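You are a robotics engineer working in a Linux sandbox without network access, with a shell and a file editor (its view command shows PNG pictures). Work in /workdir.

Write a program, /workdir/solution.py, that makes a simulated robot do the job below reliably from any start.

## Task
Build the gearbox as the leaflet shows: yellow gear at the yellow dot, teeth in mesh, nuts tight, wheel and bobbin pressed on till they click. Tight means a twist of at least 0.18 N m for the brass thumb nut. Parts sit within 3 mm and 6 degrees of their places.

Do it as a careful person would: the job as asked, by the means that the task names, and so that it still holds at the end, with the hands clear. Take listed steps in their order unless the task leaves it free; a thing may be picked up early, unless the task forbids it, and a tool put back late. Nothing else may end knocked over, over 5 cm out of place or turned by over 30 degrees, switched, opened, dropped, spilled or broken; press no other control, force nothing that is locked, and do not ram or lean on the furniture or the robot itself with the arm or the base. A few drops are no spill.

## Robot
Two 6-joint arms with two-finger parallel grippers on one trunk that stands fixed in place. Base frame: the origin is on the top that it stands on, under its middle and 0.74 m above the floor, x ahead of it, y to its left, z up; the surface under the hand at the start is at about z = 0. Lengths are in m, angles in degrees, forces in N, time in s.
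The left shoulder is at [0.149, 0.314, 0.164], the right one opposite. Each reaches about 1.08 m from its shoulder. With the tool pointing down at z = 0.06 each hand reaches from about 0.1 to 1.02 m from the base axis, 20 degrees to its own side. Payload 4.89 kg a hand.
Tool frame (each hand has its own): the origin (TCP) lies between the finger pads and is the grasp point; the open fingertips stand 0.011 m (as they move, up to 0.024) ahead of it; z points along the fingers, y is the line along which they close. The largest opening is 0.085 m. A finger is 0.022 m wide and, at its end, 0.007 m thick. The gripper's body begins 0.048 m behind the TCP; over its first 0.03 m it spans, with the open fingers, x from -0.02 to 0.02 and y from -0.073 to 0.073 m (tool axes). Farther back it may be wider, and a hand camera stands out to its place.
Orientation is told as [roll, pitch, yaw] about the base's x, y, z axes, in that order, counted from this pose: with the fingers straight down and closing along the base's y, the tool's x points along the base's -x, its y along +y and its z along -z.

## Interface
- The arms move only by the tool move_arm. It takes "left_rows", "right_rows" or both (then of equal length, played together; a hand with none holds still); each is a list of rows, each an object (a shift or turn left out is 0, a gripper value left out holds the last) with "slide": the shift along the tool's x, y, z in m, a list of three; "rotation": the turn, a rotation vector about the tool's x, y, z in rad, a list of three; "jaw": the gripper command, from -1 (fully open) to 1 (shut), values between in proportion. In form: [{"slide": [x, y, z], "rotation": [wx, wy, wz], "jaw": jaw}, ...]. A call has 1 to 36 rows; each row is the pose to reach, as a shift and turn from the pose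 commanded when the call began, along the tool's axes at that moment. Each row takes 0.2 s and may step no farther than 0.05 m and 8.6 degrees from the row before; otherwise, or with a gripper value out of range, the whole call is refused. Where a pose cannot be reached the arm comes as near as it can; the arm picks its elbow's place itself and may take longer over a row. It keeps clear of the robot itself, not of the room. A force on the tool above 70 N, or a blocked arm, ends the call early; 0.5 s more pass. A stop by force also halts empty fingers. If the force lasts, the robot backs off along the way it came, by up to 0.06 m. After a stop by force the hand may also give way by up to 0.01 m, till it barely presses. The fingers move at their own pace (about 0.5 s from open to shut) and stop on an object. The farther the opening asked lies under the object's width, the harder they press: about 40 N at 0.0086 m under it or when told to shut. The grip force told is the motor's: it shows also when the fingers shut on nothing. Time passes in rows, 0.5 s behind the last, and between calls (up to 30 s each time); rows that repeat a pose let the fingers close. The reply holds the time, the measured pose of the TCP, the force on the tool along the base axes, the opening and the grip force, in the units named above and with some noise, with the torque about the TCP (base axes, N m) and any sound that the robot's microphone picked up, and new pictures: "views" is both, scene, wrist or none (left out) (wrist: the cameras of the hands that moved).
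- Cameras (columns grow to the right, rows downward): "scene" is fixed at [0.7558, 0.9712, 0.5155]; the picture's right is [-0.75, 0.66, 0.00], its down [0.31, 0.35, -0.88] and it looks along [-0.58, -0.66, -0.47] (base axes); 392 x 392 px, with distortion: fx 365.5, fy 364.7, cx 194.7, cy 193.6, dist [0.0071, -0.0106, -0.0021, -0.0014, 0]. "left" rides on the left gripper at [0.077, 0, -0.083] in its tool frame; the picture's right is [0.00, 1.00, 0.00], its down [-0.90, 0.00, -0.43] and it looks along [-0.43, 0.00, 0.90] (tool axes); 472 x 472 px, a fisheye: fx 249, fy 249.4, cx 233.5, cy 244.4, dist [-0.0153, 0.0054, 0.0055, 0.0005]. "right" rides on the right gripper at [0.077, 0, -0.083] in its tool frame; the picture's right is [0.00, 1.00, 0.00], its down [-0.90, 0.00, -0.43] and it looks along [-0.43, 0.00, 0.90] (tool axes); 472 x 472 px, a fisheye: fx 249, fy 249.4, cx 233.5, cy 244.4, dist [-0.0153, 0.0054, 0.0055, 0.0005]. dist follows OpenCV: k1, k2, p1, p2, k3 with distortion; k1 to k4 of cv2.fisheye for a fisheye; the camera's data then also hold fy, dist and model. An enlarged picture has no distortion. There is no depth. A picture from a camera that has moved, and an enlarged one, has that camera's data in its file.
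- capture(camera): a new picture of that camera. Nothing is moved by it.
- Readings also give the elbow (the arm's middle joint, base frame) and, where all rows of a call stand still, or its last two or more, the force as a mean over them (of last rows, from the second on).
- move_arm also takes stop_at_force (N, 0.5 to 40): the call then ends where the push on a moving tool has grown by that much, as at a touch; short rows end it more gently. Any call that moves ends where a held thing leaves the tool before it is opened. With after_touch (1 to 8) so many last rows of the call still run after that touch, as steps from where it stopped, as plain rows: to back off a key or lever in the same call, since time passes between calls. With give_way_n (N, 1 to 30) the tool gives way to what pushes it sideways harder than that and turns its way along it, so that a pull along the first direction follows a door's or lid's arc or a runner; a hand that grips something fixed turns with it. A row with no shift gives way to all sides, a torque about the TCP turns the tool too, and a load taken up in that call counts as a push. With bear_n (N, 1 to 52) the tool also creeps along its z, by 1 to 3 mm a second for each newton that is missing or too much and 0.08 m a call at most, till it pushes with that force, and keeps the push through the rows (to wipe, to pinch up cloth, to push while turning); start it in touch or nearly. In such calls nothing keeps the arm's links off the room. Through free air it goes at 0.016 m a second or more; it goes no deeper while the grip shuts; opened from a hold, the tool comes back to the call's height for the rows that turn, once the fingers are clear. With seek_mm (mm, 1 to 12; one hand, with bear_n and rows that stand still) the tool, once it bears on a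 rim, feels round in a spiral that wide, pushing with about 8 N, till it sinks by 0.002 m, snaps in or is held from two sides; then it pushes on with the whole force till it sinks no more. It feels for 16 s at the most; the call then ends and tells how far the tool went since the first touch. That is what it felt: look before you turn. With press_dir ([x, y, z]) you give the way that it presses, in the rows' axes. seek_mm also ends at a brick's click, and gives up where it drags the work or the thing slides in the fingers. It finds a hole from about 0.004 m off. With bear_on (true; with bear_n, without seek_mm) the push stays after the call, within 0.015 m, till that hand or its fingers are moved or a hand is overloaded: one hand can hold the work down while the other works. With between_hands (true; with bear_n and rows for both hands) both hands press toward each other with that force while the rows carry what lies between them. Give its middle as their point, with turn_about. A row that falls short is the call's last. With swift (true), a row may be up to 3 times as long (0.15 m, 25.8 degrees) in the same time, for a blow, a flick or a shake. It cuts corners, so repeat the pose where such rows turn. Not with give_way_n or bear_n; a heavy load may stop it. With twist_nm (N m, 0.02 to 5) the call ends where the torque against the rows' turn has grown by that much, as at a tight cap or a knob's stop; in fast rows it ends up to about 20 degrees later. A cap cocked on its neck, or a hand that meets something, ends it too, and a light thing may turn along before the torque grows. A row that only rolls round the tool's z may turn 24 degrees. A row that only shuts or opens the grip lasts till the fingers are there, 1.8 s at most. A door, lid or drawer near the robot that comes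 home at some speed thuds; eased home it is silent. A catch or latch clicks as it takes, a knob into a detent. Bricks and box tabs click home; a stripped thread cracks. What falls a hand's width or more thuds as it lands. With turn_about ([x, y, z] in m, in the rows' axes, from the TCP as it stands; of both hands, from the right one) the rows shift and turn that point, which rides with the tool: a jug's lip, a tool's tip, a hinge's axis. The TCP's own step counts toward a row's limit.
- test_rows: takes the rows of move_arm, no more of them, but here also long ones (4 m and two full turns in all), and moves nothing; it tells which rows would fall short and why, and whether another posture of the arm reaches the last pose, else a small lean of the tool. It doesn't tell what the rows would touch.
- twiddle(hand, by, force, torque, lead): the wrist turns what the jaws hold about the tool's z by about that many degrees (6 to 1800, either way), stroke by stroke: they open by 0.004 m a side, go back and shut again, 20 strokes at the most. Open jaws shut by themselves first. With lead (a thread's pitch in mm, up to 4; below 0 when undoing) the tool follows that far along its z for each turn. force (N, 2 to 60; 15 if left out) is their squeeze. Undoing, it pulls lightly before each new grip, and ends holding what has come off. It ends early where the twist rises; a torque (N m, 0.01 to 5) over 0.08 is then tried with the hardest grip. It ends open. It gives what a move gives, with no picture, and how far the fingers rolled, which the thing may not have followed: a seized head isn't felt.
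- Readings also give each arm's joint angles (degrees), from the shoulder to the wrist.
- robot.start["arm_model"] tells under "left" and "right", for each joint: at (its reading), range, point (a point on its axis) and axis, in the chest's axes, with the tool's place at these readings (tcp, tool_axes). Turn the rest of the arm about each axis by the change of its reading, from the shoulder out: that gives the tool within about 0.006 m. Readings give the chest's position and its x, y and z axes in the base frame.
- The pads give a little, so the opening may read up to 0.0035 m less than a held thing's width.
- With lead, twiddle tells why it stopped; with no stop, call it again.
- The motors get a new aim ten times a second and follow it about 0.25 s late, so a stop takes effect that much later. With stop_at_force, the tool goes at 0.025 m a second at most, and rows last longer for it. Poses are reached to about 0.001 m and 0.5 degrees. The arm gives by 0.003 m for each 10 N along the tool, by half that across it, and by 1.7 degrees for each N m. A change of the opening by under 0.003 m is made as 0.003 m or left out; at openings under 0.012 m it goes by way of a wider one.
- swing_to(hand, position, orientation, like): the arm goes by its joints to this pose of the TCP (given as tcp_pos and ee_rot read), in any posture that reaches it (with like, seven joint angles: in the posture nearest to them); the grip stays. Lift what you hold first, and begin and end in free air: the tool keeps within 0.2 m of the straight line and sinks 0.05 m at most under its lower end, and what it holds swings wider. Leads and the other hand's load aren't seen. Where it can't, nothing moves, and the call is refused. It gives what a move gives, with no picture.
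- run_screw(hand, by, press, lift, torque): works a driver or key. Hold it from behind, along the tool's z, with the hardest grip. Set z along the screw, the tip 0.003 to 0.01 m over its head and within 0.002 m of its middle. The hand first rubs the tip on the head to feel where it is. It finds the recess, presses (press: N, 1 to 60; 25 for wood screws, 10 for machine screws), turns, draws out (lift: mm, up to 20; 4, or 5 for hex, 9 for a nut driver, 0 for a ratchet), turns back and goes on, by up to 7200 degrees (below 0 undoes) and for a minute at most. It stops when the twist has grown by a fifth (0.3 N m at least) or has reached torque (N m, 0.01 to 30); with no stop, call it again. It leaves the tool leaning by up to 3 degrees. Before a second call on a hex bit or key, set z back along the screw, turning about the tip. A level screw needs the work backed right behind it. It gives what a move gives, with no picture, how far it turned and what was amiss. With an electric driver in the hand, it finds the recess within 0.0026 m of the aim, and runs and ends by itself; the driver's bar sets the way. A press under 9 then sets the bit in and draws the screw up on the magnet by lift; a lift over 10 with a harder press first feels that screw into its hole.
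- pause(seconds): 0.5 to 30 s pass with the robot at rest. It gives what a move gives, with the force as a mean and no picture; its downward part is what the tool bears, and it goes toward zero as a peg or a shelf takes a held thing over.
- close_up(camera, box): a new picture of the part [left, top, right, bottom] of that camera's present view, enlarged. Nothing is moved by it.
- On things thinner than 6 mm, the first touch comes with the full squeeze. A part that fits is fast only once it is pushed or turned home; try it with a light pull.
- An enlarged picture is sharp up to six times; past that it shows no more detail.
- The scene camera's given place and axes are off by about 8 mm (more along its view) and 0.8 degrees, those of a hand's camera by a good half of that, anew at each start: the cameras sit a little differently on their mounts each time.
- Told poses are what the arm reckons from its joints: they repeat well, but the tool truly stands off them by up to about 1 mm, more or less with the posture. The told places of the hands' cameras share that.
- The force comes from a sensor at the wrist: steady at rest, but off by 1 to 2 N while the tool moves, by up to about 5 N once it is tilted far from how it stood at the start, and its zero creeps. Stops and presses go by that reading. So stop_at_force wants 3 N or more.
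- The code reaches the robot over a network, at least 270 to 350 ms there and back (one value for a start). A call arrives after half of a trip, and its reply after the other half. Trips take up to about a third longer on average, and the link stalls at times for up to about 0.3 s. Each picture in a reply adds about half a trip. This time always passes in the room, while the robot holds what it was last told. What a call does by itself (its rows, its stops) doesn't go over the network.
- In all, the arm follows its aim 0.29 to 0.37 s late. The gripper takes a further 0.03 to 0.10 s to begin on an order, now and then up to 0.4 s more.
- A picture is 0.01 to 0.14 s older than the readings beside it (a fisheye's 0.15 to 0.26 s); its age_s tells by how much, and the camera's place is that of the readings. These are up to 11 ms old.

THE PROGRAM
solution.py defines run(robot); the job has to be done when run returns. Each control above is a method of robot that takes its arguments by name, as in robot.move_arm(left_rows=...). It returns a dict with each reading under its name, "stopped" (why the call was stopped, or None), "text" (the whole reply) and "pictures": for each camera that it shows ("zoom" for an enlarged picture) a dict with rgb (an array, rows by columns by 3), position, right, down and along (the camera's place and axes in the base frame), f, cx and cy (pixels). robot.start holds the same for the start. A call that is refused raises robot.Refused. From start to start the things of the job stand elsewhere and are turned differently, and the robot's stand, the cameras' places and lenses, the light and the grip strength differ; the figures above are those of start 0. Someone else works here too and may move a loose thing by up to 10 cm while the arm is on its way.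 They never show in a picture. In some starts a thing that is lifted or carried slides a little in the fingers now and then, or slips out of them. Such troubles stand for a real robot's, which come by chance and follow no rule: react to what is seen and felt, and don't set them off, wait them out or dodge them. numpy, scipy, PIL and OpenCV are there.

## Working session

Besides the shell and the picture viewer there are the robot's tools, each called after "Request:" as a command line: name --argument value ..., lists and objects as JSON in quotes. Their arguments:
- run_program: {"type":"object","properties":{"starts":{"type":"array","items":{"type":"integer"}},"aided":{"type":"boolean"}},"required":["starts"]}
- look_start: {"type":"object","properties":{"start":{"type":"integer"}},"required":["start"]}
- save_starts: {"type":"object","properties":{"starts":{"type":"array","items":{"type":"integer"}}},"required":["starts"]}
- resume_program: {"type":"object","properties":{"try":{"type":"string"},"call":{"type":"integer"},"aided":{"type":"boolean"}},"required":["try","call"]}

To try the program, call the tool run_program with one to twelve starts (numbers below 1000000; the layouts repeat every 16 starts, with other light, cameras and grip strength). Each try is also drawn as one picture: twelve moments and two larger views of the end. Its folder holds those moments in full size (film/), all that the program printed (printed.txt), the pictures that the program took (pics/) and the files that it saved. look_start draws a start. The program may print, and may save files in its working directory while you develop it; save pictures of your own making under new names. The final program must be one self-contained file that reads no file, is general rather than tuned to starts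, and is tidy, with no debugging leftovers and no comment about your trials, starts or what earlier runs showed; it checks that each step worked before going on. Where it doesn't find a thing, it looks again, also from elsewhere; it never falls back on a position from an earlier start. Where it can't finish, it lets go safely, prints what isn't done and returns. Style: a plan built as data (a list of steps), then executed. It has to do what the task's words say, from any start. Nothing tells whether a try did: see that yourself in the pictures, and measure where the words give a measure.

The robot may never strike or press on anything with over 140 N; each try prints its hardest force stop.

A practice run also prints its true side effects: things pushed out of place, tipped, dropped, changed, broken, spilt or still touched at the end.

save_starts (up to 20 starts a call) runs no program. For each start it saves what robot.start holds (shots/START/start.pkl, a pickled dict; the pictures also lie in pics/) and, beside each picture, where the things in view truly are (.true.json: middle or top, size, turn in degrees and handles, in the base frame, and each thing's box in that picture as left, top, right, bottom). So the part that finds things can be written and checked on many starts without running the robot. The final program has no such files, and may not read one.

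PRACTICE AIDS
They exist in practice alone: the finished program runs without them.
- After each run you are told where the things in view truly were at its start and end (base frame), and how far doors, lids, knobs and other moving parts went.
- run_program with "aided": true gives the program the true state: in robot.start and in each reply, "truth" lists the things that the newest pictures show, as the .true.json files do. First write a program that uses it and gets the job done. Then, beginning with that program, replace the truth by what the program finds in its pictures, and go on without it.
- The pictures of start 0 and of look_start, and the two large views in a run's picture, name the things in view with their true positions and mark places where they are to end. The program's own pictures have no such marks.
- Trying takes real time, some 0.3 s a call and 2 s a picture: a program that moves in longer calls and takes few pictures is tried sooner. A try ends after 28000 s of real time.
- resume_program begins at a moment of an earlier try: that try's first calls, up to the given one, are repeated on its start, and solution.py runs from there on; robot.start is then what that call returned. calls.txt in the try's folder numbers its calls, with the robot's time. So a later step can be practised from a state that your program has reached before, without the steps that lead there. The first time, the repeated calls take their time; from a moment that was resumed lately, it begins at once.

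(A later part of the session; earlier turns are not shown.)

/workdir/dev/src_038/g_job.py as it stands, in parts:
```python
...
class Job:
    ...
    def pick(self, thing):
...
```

Request:
run_program --starts '[125,126,127,128,129,130,131,132,133,134,135,136]' --aided false

```text
start 125: the program ran to its end; ended at 1143 s after 411 calls; force stops 0; side effects: none; picture: runs/038_start125/film.png
truly, at the start (base frame, m): steel axle middle [0.552, 0.417, 0.048], turned -135.0 degrees; steel axle middle [0.52, 0.385, 0.048], turned -135.0 degrees; steel axle middle [0.488, 0.354, 0.048], turned -135.0 degrees; small yellow gear middle [0.428, 0.4, 0.044], turned -135.0 degrees; blue double gear middle [0.259, 0.082, 0.027], turned -119.0 degrees; white spacer middle [0.1, 0.247, 0.009], turned -136.0 degrees; white spacer middle [0.423, 0.595, 0.006], turned -6.0 degrees; large red gear middle [0.112, 0.098, 0.038], turned -135.0 degrees; teal bridge bar middle [0.357, 0.223, 0.03], turned -135.0 degrees; brass thumb nut middle [0.382, 0.462, 0.022], turned -108.0 degrees; brass thumb nut middle [0.038, 0.212, 0.008], turned 39.0 degrees; black hand wheel middle [0.488, 0.46, 0.023], turned -135.0 degrees; green bobbin middle [0.166, 0.025, 0.029], turned -135.0 degrees; gearbox leaflet middle [0.528, 0.127, 0.133], turned -134.0 degrees; gearbox base middle [0.283, 0.297, 0.052], turned -135.0 degrees; gearbox kit board middle [0.308, 0.272, 0.015], turned -135.0 degrees
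truly, at the end (base frame, m): steel axle middle [0.256, 0.27, 0.048], turned -149.0 degrees; steel axle middle [0.288, 0.302, 0.048], turned -136.0 degrees; small yellow gear middle [0.32, 0.334, 0.06], turned -170.0 degrees; blue double gear middle [0.288, 0.302, 0.043], turned -63.0 degrees; white spacer middle [0.256, 0.27, 0.036], turned 28.0 degrees; white spacer middle [0.288, 0.302, 0.062], turned -35.0 degrees; large red gear middle [0.256, 0.271, 0.066], turned -100.0 degrees; teal bridge bar middle [0.283, 0.297, 0.073], turned -135.0 degrees; brass thumb nut middle [0.354, 0.367, 0.085], turned -163.0 degrees; brass thumb nut middle [0.212, 0.226, 0.085], turned 127.0 degrees; black hand wheel middle [0.32, 0.334, 0.088], turned -165.0 degrees; green bobbin middle [0.256, 0.271, 0.094], turned -135.0 degrees; gearbox base middle [0.283, 0.297, 0.052], turned -135.0 degrees; gearbox kit board middle [0.308, 0.272, 0.015], turned -135.0 degrees
The gearbox is built.

start 126: the program ran to its end; ended at 1209 s after 437 calls; force stops 0; side effects: none; picture: runs/038_start126/film.png
truly, at the start (base frame, m): steel axle middle [0.148, -0.014, 0.048], turned -45.0 degrees; steel axle middle [0.18, -0.046, 0.048], turned -45.0 degrees; steel axle middle [0.212, -0.078, 0.048], turned -45.0 degrees; small yellow gear middle [0.166, -0.138, 0.044], turned -45.0 degrees; blue double gear middle [0.463, -0.35, 0.027], turned -45.0 degrees; white spacer middle [0.365, -0.519, 0.006], turned -9.0 degrees; white spacer middle [0.023, -0.139, 0.02], turned -175.0 degrees; large red gear middle [0.503, -0.519, 0.031], turned 48.0 degrees; teal bridge bar middle [0.343, -0.209, 0.03], turned -45.0 degrees; brass thumb nut middle [0.117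, -0.198, 0.022], turned 122.0 degrees; brass thumb nut middle [0.305, -0.49, 0.008], turned 158.0 degrees; black hand wheel middle [0.106, -0.078, 0.023], turned -45.0 degrees; green bobbin middle [0.541, -0.399, 0.029], turned -45.0 degrees; gearbox leaflet middle [0.442, -0.022, 0.133], turned -45.0 degrees; gearbox base middle [0.269, -0.283, 0.052], turned -45.0 degrees; gearbox kit board middle [0.293, -0.258, 0.015], turned -45.0 degrees
truly, at the end (base frame, m): steel axle middle [0.264, -0.277, 0.048], turned -90.0 degrees; steel axle middle [0.232, -0.245, 0.048], turned -165.0 degrees; small yellow gear middle [0.232, -0.245, 0.06], turned -80.0 degrees; blue double gear middle [0.264, -0.278, 0.043], turned -45.0 degrees; white spacer middle [0.295, -0.309, 0.036], turned 65.0 degrees; white spacer middle [0.264, -0.277, 0.062], turned 125.0 degrees; large red gear middle [0.295, -0.309, 0.066], turned 46.0 degrees; teal bridge bar middle [0.269, -0.282, 0.073], turned -45.0 degrees; brass thumb nut middle [0.198, -0.212, 0.085], turned -5.0 degrees; brass thumb nut middle [0.34, -0.353, 0.085], turned -148.0 degrees; black hand wheel middle [0.232, -0.245, 0.088], turned -76.0 degrees; green bobbin middle [0.295, -0.309, 0.094], turned -45.0 degrees; gearbox base middle [0.269, -0.283, 0.052], turned -45.0 degrees
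far nut tight: the brass thumb nut is no longer where it was seen
The gearbox is built.

start 127: the program ran to its end; ended at 1066 s after 364 calls; force stops 0; side effects: none; picture: runs/038_start127/film.png
truly, at the start (base frame, m): steel axle middle [0.148, -0.014, 0.048], turned -45.0 degrees; steel axle middle [0.18, -0.046, 0.048], turned -45.0 degrees; steel axle middle [0.212, -0.078, 0.048], turned -45.0 degrees; small yellow gear middle [0.166, -0.138, 0.044], turned -45.0 degrees; blue double gear middle [0.463, -0.35, 0.027], turned -45.0 degrees; white spacer middle [0.308, -0.506, 0.006], turned 13.0 degrees; white spacer middle [0.059, -0.127, 0.02], turned -18.0 degrees; large red gear middle [0.51, -0.477, 0.038], turned 174.0 degrees; teal bridge bar middle [0.343, -0.209, 0.03], turned -45.0 degrees; brass thumb nut middle [0.05, -0.188, 0.01], turned -155.0 degrees; brass thumb nut middle [0.385, -0.458, 0.022], turned -10.0 degrees; black hand wheel middle [0.106, -0.078, 0.023], turned -45.0 degrees; green bobbin middle [0.541, -0.399, 0.029], turned -45.0 degrees; gearbox leaflet middle [0.494, -0.086, 0.133], turned -44.0 degrees; gearbox kit board middle [0.294, -0.258, 0.015], turned -45.0 degrees; gearbox base middle [0.269, -0.283, 0.052], turned -45.0 degrees
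truly, at the end (base frame, m): steel axle middle [0.296, -0.31, 0.048], turned -106.0 degrees; steel axle middle [0.264, -0.278, 0.048], turned -90.0 degrees; steel axle middle [0.232, -0.246, 0.048], turned -165.0 degrees; small yellow gear middle [0.232, -0.246, 0.06], turned -81.0 degrees; blue double gear middle [0.264, -0.278, 0.043], turned -45.0 degrees; white spacer middle [0.296, -0.31, 0.036], turned 59.0 degrees; large red gear middle [0.296, -0.31, 0.066], turned -153.0 degrees; teal bridge bar middle [0.269, -0.284, 0.073], turned -45.0 degrees; brass thumb nut middle [0.34, -0.354, 0.085], turned 67.0 degrees; brass thumb nut middle [0.199, -0.212, 0.085], turned -2.0 degrees; black hand wheel middle [0.232, -0.246, 0.088], turned -75.0 degrees; green bobbin middle [0.296, -0.31, 0.094], turned -45.0 degrees; gearbox base middle [0.269, -0.283, 0.052], turned -45.0 degrees
The gearbox is built.

start 128: the program ran to its end; ended at 1121 s after 399 calls; force stops 0; side effects: none; picture: runs/038_start128/film.png
truly, at the start (base frame, m): steel axle middle [0.552, 0.417, 0.048], turned -135.0 degrees; steel axle middle [0.52, 0.385, 0.048], turned -135.0 degrees; steel axle middle [0.488, 0.354, 0.048], turned -135.0 degrees; small yellow gear middle [0.428, 0.4, 0.044], turned -135.0 degrees; blue double gear middle [0.216, 0.103, 0.027], turned -135.0 degrees; white spacer middle [0.18, 0.166, 0.02], turned -135.0 degrees; white spacer middle [0.433, 0.584, 0.006], turned 27.0 degrees; large red gear middle [0.098, 0.048, 0.038], turned 135.0 degrees; teal bridge bar middle [0.357, 0.223, 0.03], turned -135.0 degrees; brass thumb nut middle [0.351, 0.462, 0.022], turned -62.0 degrees; brass thumb nut middle [0.104, 0.186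, 0.022], turned -167.0 degrees; black hand wheel middle [0.488, 0.46, 0.023], turned -135.0 degrees; green bobbin middle [0.166, 0.025, 0.029], turned -135.0 degrees; gearbox leaflet middle [0.514, 0.121, 0.133], turned -139.0 degrees; gearbox kit board middle [0.308, 0.272, 0.015], turned -135.0 degrees; gearbox base middle [0.283, 0.297, 0.052], turned -135.0 degrees
truly, at the end (base frame, m): steel axle middle [0.288, 0.302, 0.048], turned -136.0 degrees; small yellow gear middle [0.321, 0.334, 0.06], turned -137.0 degrees; blue double gear middle [0.289, 0.302, 0.043], turned -99.0 degrees; white spacer middle [0.289, 0.302, 0.062], turned -19.0 degrees; large red gear middle [0.257, 0.27, 0.066], turned 171.0 degrees; teal bridge bar middle [0.283, 0.297, 0.073], turned -135.0 degrees; brass thumb nut middle [0.354, 0.367, 0.085], turned -119.0 degrees; brass thumb nut middle [0.212, 0.226, 0.085], turned 128.0 degrees; black hand wheel middle [0.321, 0.334, 0.088], turned -179.0 degrees; green bobbin middle [0.257, 0.27, 0.094], turned -60.0 degrees; gearbox base middle [0.283, 0.297, 0.052], turned -135.0 degrees; gearbox kit board middle [0.308, 0.272, 0.015], turned -135.0 degrees
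bobbin clicked onto the red gear: the green bobbin is no longer where it was seen
The gearbox is built.

start 129: the program ran to its end; ended at 1188 s after 440 calls; force stops 0; side effects: none; picture: runs/038_start129/film.png
truly, at the start (base frame, m): steel axle middle [0.552, 0.417, 0.048], turned -135.0 degrees; steel axle middle [0.52, 0.385, 0.048], turned -135.0 degrees; steel axle middle [0.488, 0.354, 0.048], turned -135.0 degrees; small yellow gear middle [0.428, 0.4, 0.044], turned -135.0 degrees; blue double gear middle [0.231, 0.055, 0.027], turned -140.0 degrees; white spacer middle [0.083, 0.261, 0.006], turned 25.0 degrees; white spacer middle [0.442, 0.578, 0.006], turned 36.0 degrees; large red gear middle [0.085, 0.066, 0.038], turned 36.0 degrees; teal bridge bar middle [0.357, 0.223, 0.03], turned -135.0 degrees; brass thumb nut middle [0.349, 0.534, 0.008], turned -128.0 degrees; brass thumb nut middle [0.123, 0.228, 0.022], turned -12.0 degrees; black hand wheel middle [0.488, 0.46, 0.023], turned -135.0 degrees; green bobbin middle [0.166, 0.025, 0.029], turned -135.0 degrees; gearbox leaflet middle [0.464, 0.059, 0.133], turned -134.0 degrees; gearbox kit board middle [0.308, 0.272, 0.015], turned -135.0 degrees; gearbox base middle [0.283, 0.297, 0.052], turned -135.0 degrees
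truly, at the end (base frame, m): steel axle middle [0.289, 0.302, 0.048], turned -135.0 degrees; small yellow gear middle [0.321, 0.334, 0.06], turned -136.0 degrees; blue double gear middle [0.289, 0.303, 0.043], turned -63.0 degrees; large red gear middle [0.257, 0.271, 0.066], turned 45.0 degrees; teal bridge bar middle [0.284, 0.297, 0.073], turned -135.0 degrees; brass thumb nut middle [0.354, 0.368, 0.085], turned -71.0 degrees; brass thumb nut middle [0.212, 0.227, 0.085], turned -81.0 degrees; black hand wheel middle [0.321, 0.334, 0.088], turned -165.0 degrees; green bobbin middle [0.257, 0.271, 0.094], turned -135.0 degrees; gearbox base middle [0.283, 0.297, 0.052], turned -135.0 degrees; gearbox kit board middle [0.308, 0.272, 0.015], turned -135.0 degrees
spacer on the blue gear: the white spacer is no longer where it was seen
The gearbox is built.

start 130: the program ran to its end; ended at 1152 s after 405 calls; force stops 0; side effects: none; picture: runs/038_start130/film.png
truly, at the start (base frame, m): steel axle middle [0.149, -0.014, 0.048], turned -45.0 degrees; steel axle middle [0.18, -0.046, 0.048], turned -45.0 degrees; steel axle middle [0.212, -0.078, 0.048], turned -45.0 degrees; small yellow gear middle [0.166, -0.138, 0.044], turned -45.0 degrees; blue double gear middle [0.482, -0.318, 0.027], turned -18.0 degrees; white spacer middle [0.318, -0.45, 0.006], turned 69.0 degrees; white spacer middle [0.029, -0.145, 0.02], turned -171.0 degrees; large red gear middle [0.498, -0.518, 0.031], turned 58.0 degrees; teal bridge bar middle [0.343, -0.209, 0.03], turned -45.0 degrees; brass thumb nut middle [0.074, -0.209, 0.012], turned -165.0 degrees; brass thumb nut middle [0.363, -0.407, 0.022], turned -50.0 degrees; black hand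 wheel middle [0.106, -0.078, 0.023], turned -45.0 degrees; green bobbin middle [0.541, -0.399, 0.029], turned -45.0 degrees; gearbox leaflet middle [0.47, -0.063, 0.133], turned -41.0 degrees; gearbox kit board middle [0.293, -0.258, 0.015], turned -45.0 degrees; gearbox base middle [0.269, -0.283, 0.052], turned -45.0 degrees
truly, at the end (base frame, m): steel axle middle [0.295, -0.309, 0.048], turned -105.0 degrees; steel axle middle [0.263, -0.277, 0.048], turned -90.0 degrees; steel axle middle [0.232, -0.245, 0.048], turned -165.0 degrees; small yellow gear middle [0.231, -0.245, 0.06], turned -81.0 degrees; blue double gear middle [0.263, -0.277, 0.043], turned -9.0 degrees; white spacer middle [0.295, -0.309, 0.036], turned 160.0 degrees; white spacer middle [0.263, -0.277, 0.062], turned 129.0 degrees; large red gear middle [0.295, -0.309, 0.066], turned 63.0 degrees; teal bridge bar middle [0.268, -0.282, 0.073], turned -45.0 degrees; brass thumb nut middle [0.339, -0.353, 0.085], turned 1.0 degrees; brass thumb nut middle [0.198, -0.212, 0.085], turned -42.0 degrees; black hand wheel middle [0.231, -0.245, 0.088], turned -75.0 degrees; green bobbin middle [0.295, -0.309, 0.094], turned -45.0 degrees; gearbox base middle [0.269, -0.283, 0.052], turned -45.0 degrees
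far nut tight: the brass thumb nut slipped out of the fingers
The gearbox is built.

start 131: the program ran to its end; ended at 1106 s after 399 calls; force stops 0; side effects: none; picture: runs/038_start131/film.png
truly, at the start (base frame, m): steel axle middle [0.148, -0.014, 0.048], turned -45.0 degrees; steel axle middle [0.18, -0.046, 0.048], turned -45.0 degrees; steel axle middle [0.212, -0.078, 0.048], turned -45.0 degrees; small yellow gear middle [0.166, -0.138, 0.044], turned -45.0 degrees; blue double gear middle [0.463, -0.35, 0.027], turned -45.0 degrees; white spacer middle [0.289, -0.476, 0.006], turned 52.0 degrees; white spacer middle [0.063, -0.161, 0.02], turned -148.0 degrees; large red gear middle [0.426, -0.469, 0.038], turned -108.0 degrees; teal bridge bar middle [0.343, -0.209, 0.03], turned -45.0 degrees; brass thumb nut middle [0.115, -0.203, 0.022], turned 82.0 degrees; brass thumb nut middle [0.32, -0.455, 0.012], turned -107.0 degrees; black hand wheel middle [0.106, -0.078, 0.023], turned -45.0 degrees; green bobbin middle [0.541, -0.399, 0.029], turned -45.0 degrees; gearbox leaflet middle [0.535, -0.118, 0.133], turned -43.0 degrees; gearbox base middle [0.269, -0.283, 0.052], turned -45.0 degrees; gearbox kit board middle [0.293, -0.258, 0.015], turned -45.0 degrees
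truly, at the end (base frame, m): steel axle middle [0.263, -0.277, 0.048], turned -76.0 degrees; small yellow gear middle [0.232, -0.245, 0.06], turned -82.0 degrees; blue double gear middle [0.263, -0.277, 0.043], turned -45.0 degrees; white spacer middle [0.295, -0.309, 0.036], turned 97.0 degrees; white spacer middle [0.263, -0.277, 0.062], turned 123.0 degrees; large red gear middle [0.295, -0.309, 0.066], turned -81.0 degrees; teal bridge bar middle [0.269, -0.283, 0.073], turned -45.0 degrees; brass thumb nut middle [0.339, -0.353, 0.085], turned -22.0 degrees; brass thumb nut middle [0.198, -0.212, 0.085], turned -3.0 degrees; black hand wheel middle [0.232, -0.245, 0.088], turned -75.0 degrees; green bobbin middle [0.295, -0.309, 0.094], turned -45.0 degrees; gearbox base middle [0.269, -0.282, 0.052], turned -45.0 degrees
The gearbox is built.

start 132: the program ran to its end; ended at 1099 s after 412 calls; force stops 0; side effects: none; picture: runs/038_start132/film.png
truly, at the start (base frame, m): steel axle middle [0.148, -0.014, 0.048], turned -45.0 degrees; steel axle middle [0.18, -0.046, 0.048], turned -45.0 degrees; steel axle middle [0.212, -0.078, 0.048], turned -45.0 degrees; small yellow gear middle [0.166, -0.138, 0.044], turned -45.0 degrees; blue double gear middle [0.488, -0.324, 0.027], turned -150.0 degrees; white spacer middle [0.297, -0.486, 0.006], turned -137.0 degrees; large red gear middle [0.468, -0.454, 0.038], turned -45.0 degrees; teal bridge bar middle [0.343, -0.209, 0.03], turned -45.0 degrees; brass thumb nut middle [0.037, -0.188, 0.012], turned -38.0 degrees; brass thumb nut middle [0.355, -0.454, 0.022], turned 20.0 degrees; black hand wheel middle [0.106, -0.078, 0.023], turned -45.0 degrees; green bobbin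 middle [0.541, -0.399, 0.029], turned -45.0 degrees; gearbox leaflet middle [0.487, -0.088, 0.133], turned -46.0 degrees; gearbox kit board middle [0.293, -0.258, 0.015], turned -45.0 degrees; gearbox base middle [0.269, -0.283, 0.052], turned -45.0 degrees
truly, at the end (base frame, m): steel axle middle [0.295, -0.31, 0.048], turned -104.0 degrees; steel axle middle [0.264, -0.278, 0.048], turned -91.0 degrees; steel axle middle [0.232, -0.246, 0.048], turned -1.0 degrees; small yellow gear middle [0.232, -0.246, 0.06], turned -80.0 degrees; blue double gear middle [0.263, -0.278, 0.043], turned -154.0 degrees; white spacer middle [0.296, -0.31, 0.036], turned -78.0 degrees; large red gear middle [0.296, -0.31, 0.066], turned -27.0 degrees; teal bridge bar middle [0.269, -0.283, 0.073], turned -45.0 degrees; brass thumb nut middle [0.339, -0.354, 0.085], turned -52.0 degrees; brass thumb nut middle [0.198, -0.212, 0.085], turned 27.0 degrees; black hand wheel middle [0.232, -0.246, 0.088], turned -75.0 degrees; green bobbin middle [0.296, -0.31, 0.094], turned -45.0 degrees; gearbox base middle [0.269, -0.283, 0.052], turned -45.0 degrees
The gearbox is built.

start 133: the program ran to its end; ended at 1083 s after 395 calls; force stops 0; side effects: none; picture: runs/038_start133/film.png
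truly, at the start (base frame, m): steel axle middle [0.148, -0.014, 0.048], turned -45.0 degrees; steel axle middle [0.18, -0.046, 0.048], turned -45.0 degrees; steel axle middle [0.212, -0.078, 0.048], turned -45.0 degrees; small yellow gear middle [0.166, -0.138, 0.044], turned -45.0 degrees; blue double gear middle [0.463, -0.35, 0.027], turned -45.0 degrees; white spacer middle [0.322, -0.503, 0.006], turned 64.0 degrees; white spacer middle [0.043, -0.176, 0.006], turned -77.0 degrees; large red gear middle [0.468, -0.454, 0.038], turned -45.0 degrees; teal bridge bar middle [0.343, -0.209, 0.03], turned -45.0 degrees; brass thumb nut middle [0.1, -0.192, 0.022], turned -35.0 degrees; brass thumb nut middle [0.387, -0.448, 0.022], turned 73.0 degrees; black hand wheel middle [0.106, -0.078, 0.023], turned -45.0 degrees; green bobbin middle [0.541, -0.399, 0.029], turned -45.0 degrees; gearbox leaflet middle [0.437, -0.025, 0.133], turned -47.0 degrees; gearbox kit board middle [0.293, -0.258, 0.015], turned -45.0 degrees; gearbox base middle [0.269, -0.283, 0.052], turned -45.0 degrees
truly, at the end (base frame, m): steel axle middle [0.295, -0.309, 0.048], turned -104.0 degrees; steel axle middle [0.232, -0.246, 0.048], turned -77.0 degrees; steel axle middle [0.264, -0.277, 0.048], turned -77.0 degrees; small yellow gear middle [0.232, -0.246, 0.06], turned -81.0 degrees; blue double gear middle [0.264, -0.278, 0.043], turned -45.0 degrees; white spacer middle [0.296, -0.31, 0.036], turned 114.0 degrees; large red gear middle [0.296, -0.309, 0.066], turned -27.0 degrees; teal bridge bar middle [0.269, -0.283, 0.073], turned -45.0 degrees; brass thumb nut middle [0.198, -0.212, 0.085], turned -72.0 degrees; brass thumb nut middle [0.339, -0.354, 0.085], turned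 71.0 degrees; black hand wheel middle [0.232, -0.246, 0.088], turned -75.0 degrees; green bobbin middle [0.296, -0.309, 0.094], turned -45.0 degrees; gearbox base middle [0.269, -0.283, 0.052], turned -45.0 degrees
spacer on the far axle: the white spacer is no longer where it was seen
The gearbox is built.

start 134: the program ran to its end; ended at 1052 s after 374 calls; force stops 0; side effects: none; picture: runs/038_start134/film.png
truly, at the start (base frame, m): steel axle middle [0.148, -0.014, 0.048], turned -45.0 degrees; steel axle middle [0.18, -0.046, 0.048], turned -45.0 degrees; steel axle middle [0.212, -0.078, 0.048], turned -45.0 degrees; small yellow gear middle [0.166, -0.138, 0.044], turned -45.0 degrees; blue double gear middle [0.463, -0.35, 0.027], turned -45.0 degrees; white spacer middle [0.331, -0.516, 0.006], turned 173.0 degrees; large red gear middle [0.468, -0.454, 0.038], turned -45.0 degrees; teal bridge bar middle [0.343, -0.209, 0.03], turned -45.0 degrees; brass thumb nut middle [0.107, -0.207, 0.022], turned 13.0 degrees; brass thumb nut middle [0.38, -0.476, 0.022], turned 106.0 degrees; black hand wheel middle [0.106, -0.078, 0.023], turned -45.0 degrees; green bobbin middle [0.541, -0.399, 0.029], turned -45.0 degrees; gearbox leaflet middle [0.451, -0.068, 0.133], turned -43.0 degrees; gearbox base middle [0.269, -0.283, 0.052], turned -45.0 degrees; gearbox kit board middle [0.293, -0.258, 0.015], turned -45.0 degrees
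truly, at the end (base frame, m): steel axle middle [0.261, -0.278, 0.048], turned -94.0 degrees; steel axle middle [0.229, -0.246, 0.048], turned -57.0 degrees; small yellow gear middle [0.229, -0.246, 0.06], turned -79.0 degrees; blue double gear middle [0.261, -0.278, 0.043], turned -46.0 degrees; white spacer middle [0.293, -0.31, 0.036], turned -141.0 degrees; white spacer middle [0.261, -0.278, 0.062], turned -90.0 degrees; large red gear middle [0.293, -0.31, 0.066], turned -9.0 degrees; teal bridge bar middle [0.266, -0.283, 0.073], turned -45.0 degrees; brass thumb nut middle [0.196, -0.212, 0.085], turned 6.0 degrees; brass thumb nut middle [0.337, -0.354, 0.085], turned 105.0 degrees; black hand wheel middle [0.229, -0.246, 0.088], turned -75.0 degrees; green bobbin middle [0.293, -0.31, 0.094], turned -45.0 degrees; gearbox base middle [0.266, -0.283, 0.052], turned -45.0 degrees
The gearbox is built.

start 135: the program ran to its end; ended at 1252 s after 467 calls; force stops 0; side effects: none; picture: runs/038_start135/film.png
truly, at the start (base frame, m): steel axle middle [0.148, -0.014, 0.048], turned -45.0 degrees; steel axle middle [0.18, -0.046, 0.048], turned -45.0 degrees; steel axle middle [0.212, -0.078, 0.048], turned -45.0 degrees; small yellow gear middle [0.166, -0.138, 0.044], turned -45.0 degrees; blue double gear middle [0.463, -0.35, 0.027], turned -45.0 degrees; white spacer middle [0.381, -0.416, 0.02], turned -9.0 degrees; white spacer middle [0.042, -0.132, 0.02], turned -157.0 degrees; large red gear middle [0.44, -0.475, 0.038], turned -145.0 degrees; teal bridge bar middle [0.343, -0.209, 0.03], turned -45.0 degrees; brass thumb nut middle [0.07, -0.189, 0.022], turned 70.0 degrees; brass thumb nut middle [0.382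, -0.517, 0.012], turned -163.0 degrees; black hand wheel middle [0.106, -0.078, 0.023], turned -45.0 degrees; green bobbin middle [0.541, -0.399, 0.029], turned -45.0 degrees; gearbox leaflet middle [0.394, 0.001, 0.133], turned -36.0 degrees; gearbox kit board middle [0.294, -0.258, 0.015], turned -45.0 degrees; gearbox base middle [0.269, -0.283, 0.052], turned -45.0 degrees
truly, at the end (base frame, m): steel axle middle [0.295, -0.309, 0.048], turned -105.0 degrees; steel axle middle [0.232, -0.245, 0.048], turned -104.0 degrees; steel axle middle [0.264, -0.277, 0.048], turned -76.0 degrees; small yellow gear middle [0.232, -0.245, 0.06], turned -81.0 degrees; blue double gear middle [0.263, -0.277, 0.043], turned -45.0 degrees; white spacer middle [0.296, -0.309, 0.036], turned 6.0 degrees; white spacer middle [0.263, -0.277, 0.062], turned 172.0 degrees; large red gear middle [0.296, -0.308, 0.066], turned -117.0 degrees; teal bridge bar middle [0.269, -0.282, 0.073], turned -45.0 degrees; brass thumb nut middle [0.198, -0.212, 0.085], turned 55.0 degrees; brass thumb nut middle [0.34, -0.353, 0.085], turned -163.0 degrees; black hand wheel middle [0.232, -0.245, 0.088], turned -75.0 degrees; green bobbin middle [0.296, -0.308, 0.094], turned -44.0 degrees; gearbox base middle [0.269, -0.282, 0.052], turned -45.0 degrees
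nut tight at the yellow dot: the brass thumb nut slipped out of the fingers
far nut tight: the brass thumb nut slipped out of the fingers
The gearbox is built.

start 136: the program ran to its end; ended at 1021 s after 365 calls; force stops 0; side effects: none; picture: runs/038_start136/film.png
truly, at the start (base frame, m): steel axle middle [0.148, -0.014, 0.048], turned -45.0 degrees; steel axle middle [0.18, -0.046, 0.048], turned -45.0 degrees; steel axle middle [0.212, -0.078, 0.048], turned -45.0 degrees; small yellow gear middle [0.166, -0.138, 0.044], turned -45.0 degrees; blue double gear middle [0.463, -0.35, 0.027], turned -45.0 degrees; white spacer middle [0.289, -0.476, 0.006], turned -92.0 degrees; white spacer middle [0.091, -0.134, 0.02], turned 96.0 degrees; large red gear middle [0.468, -0.454, 0.038], turned -45.0 degrees; teal bridge bar middle [0.343, -0.209, 0.03], turned -45.0 degrees; brass thumb nut middle [0.111, -0.214, 0.022], turned 131.0 degrees; brass thumb nut middle [0.398, -0.498, 0.022], turned 27.0 degrees; black hand wheel middle [0.106, -0.078, 0.023], turned -45.0 degrees; green bobbin middle [0.541, -0.399, 0.029], turned -45.0 degrees; gearbox leaflet middle [0.431, -0.064, 0.133], turned -46.0 degrees; gearbox kit board middle [0.293, -0.258, 0.015], turned -45.0 degrees; gearbox base middle [0.269, -0.283, 0.052], turned -45.0 degrees
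truly, at the end (base frame, m): steel axle middle [0.295, -0.309, 0.048], turned -105.0 degrees; steel axle middle [0.263, -0.277, 0.048], turned -90.0 degrees; steel axle middle [0.231, -0.245, 0.048], turned -105.0 degrees; small yellow gear middle [0.232, -0.245, 0.06], turned -81.0 degrees; blue double gear middle [0.264, -0.278, 0.043], turned -45.0 degrees; white spacer middle [0.295, -0.309, 0.036], turned -61.0 degrees; white spacer middle [0.264, -0.278, 0.062], turned 65.0 degrees; large red gear middle [0.296, -0.309, 0.066], turned -26.0 degrees; teal bridge bar middle [0.269, -0.283, 0.073], turned -45.0 degrees; brass thumb nut middle [0.198, -0.212, 0.085], turned -27.0 degrees; brass thumb nut middle [0.339, -0.354, 0.085], turned 30.0 degrees; black hand wheel middle [0.232, -0.245, 0.088], turned -75.0 degrees; green bobbin middle [0.296, -0.309, 0.094], turned -45.0 degrees; gearbox base middle [0.269, -0.283, 0.052], turned -45.0 degrees
The gearbox is built.
```

```bash
cd /workdir && md5sum solution.py runs/038_start1*/solution.py | cut -c1-32 | uniq -c; rm -f pics/a.png; python3 - <<'P'
import cv2,glob,numpy as np
ims=[]
for d in sorted(glob.glob('runs/038_start*')):
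    f=sorted(glob.glob(d+'/pics/*_zoom.png'));fl=sorted(glob.glob(d+'/film/*.png'))
    im=cv2.imread(d+'/film.png')[600:1000,120:520].copy()
    raw=[x for x in fl if 'end' not in x.split('/')[-1]]
    im=cv2.resize(cv2.imread(raw[-1]),(400,400),interpolation=cv2.INTER_AREA)
    cv2.putText(im,d.split('start')[1],(5,22),0,0.7,(0,255,255),2);ims.append(im)
print([x.split('/')[-1] for x in fl])
cv2.imwrite('pics/a.png',np.vstack([np.hstack(ims[i:i+4]) for i in (0,4,8)]))
P
```

```text
     13 fc7d56c2000d16bdc032fc138b9dae4c
['00_0s.png', '01_33s.png', '02_64s.png', '03_117s.png', '04_157s.png', '05_197s.png', '06_265s.png', '07_329s.png', '08_409s.png', '09_509s.png', '10_814s.png', '11_1021s.png']
```

View /workdir/pics/a.png

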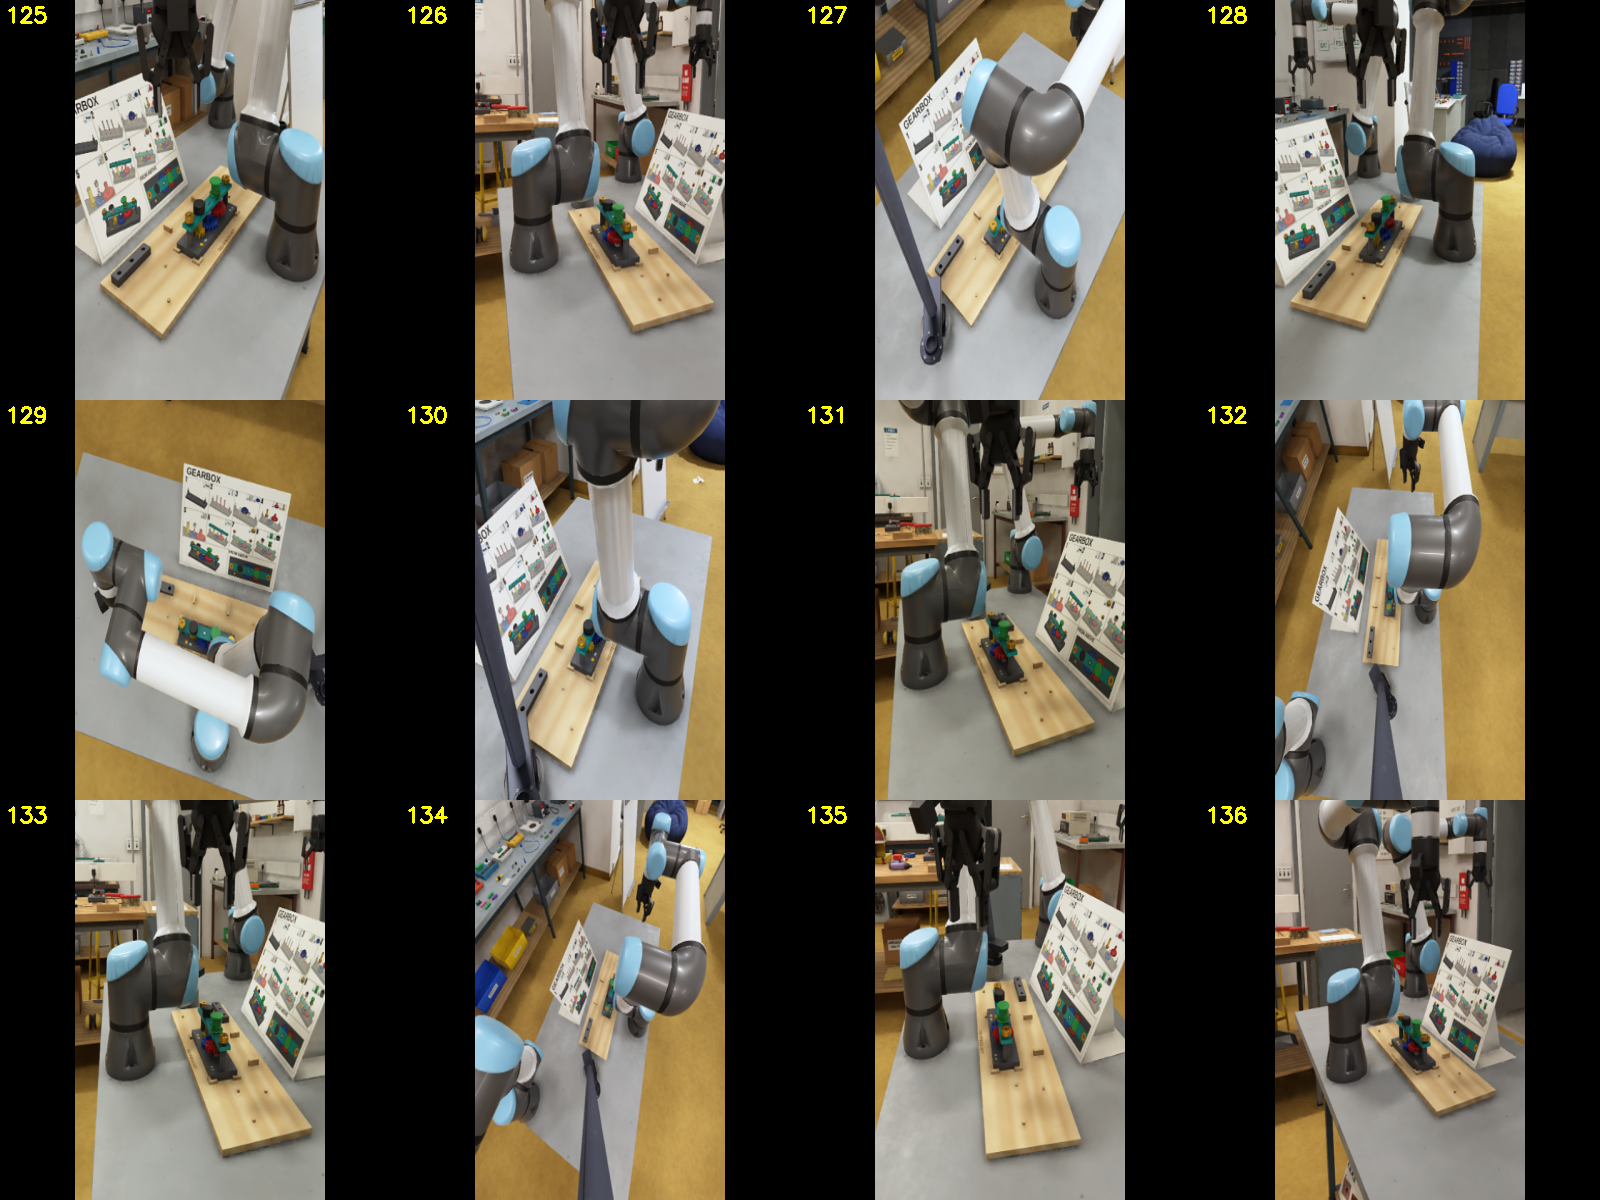

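```bash
cd /workdir && rm -f pics/a.png; python3 - <<'P'
import cv2,glob,numpy as np
rows=[]
for s in (127,129,132,133):
    fs=sorted(glob.glob(f'runs/038_start{s}/pics/*_zoom.png'));ims=[cv2.imread(f) for f in fs]
    def share(im,k):
        b,g,r=[im[...,i].astype(float)+6 for i in range(3)]
        return {'blue':(b>1.7*r)&(b>1.3*g),'red':r>1.9*np.maximum(g,b),'teal':(np.minimum(g,b)>1.6*r)&(g>.85*b)&(b>.8*g)}[k].mean()
    ks=[k for k,im in enumerate(ims) if share(im,'blue')>.04 and share(im,'red')>.01 and share(im,'teal')<.01]
    k=ks[-1];pick=[ims[k],ims[-1]];pick=[cv2.resize(i,(300,300),interpolation=cv2.INTER_AREA) for i in pick]
    cv2.putText(pick[0],str(s),(5,22),0,0.7,(0,255,255),2);rows.append(np.vstack(pick))
cv2.imwrite('pics/a.png',np.hstack(rows))
P
```

```text
(no output)
```

View /workdir/pics/a.png

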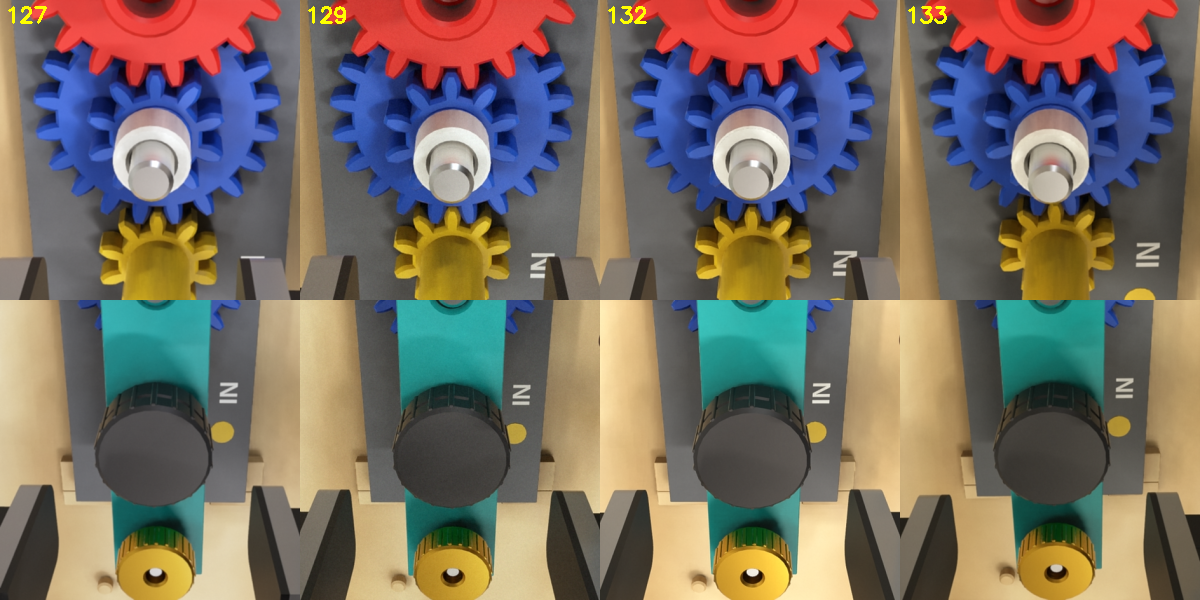

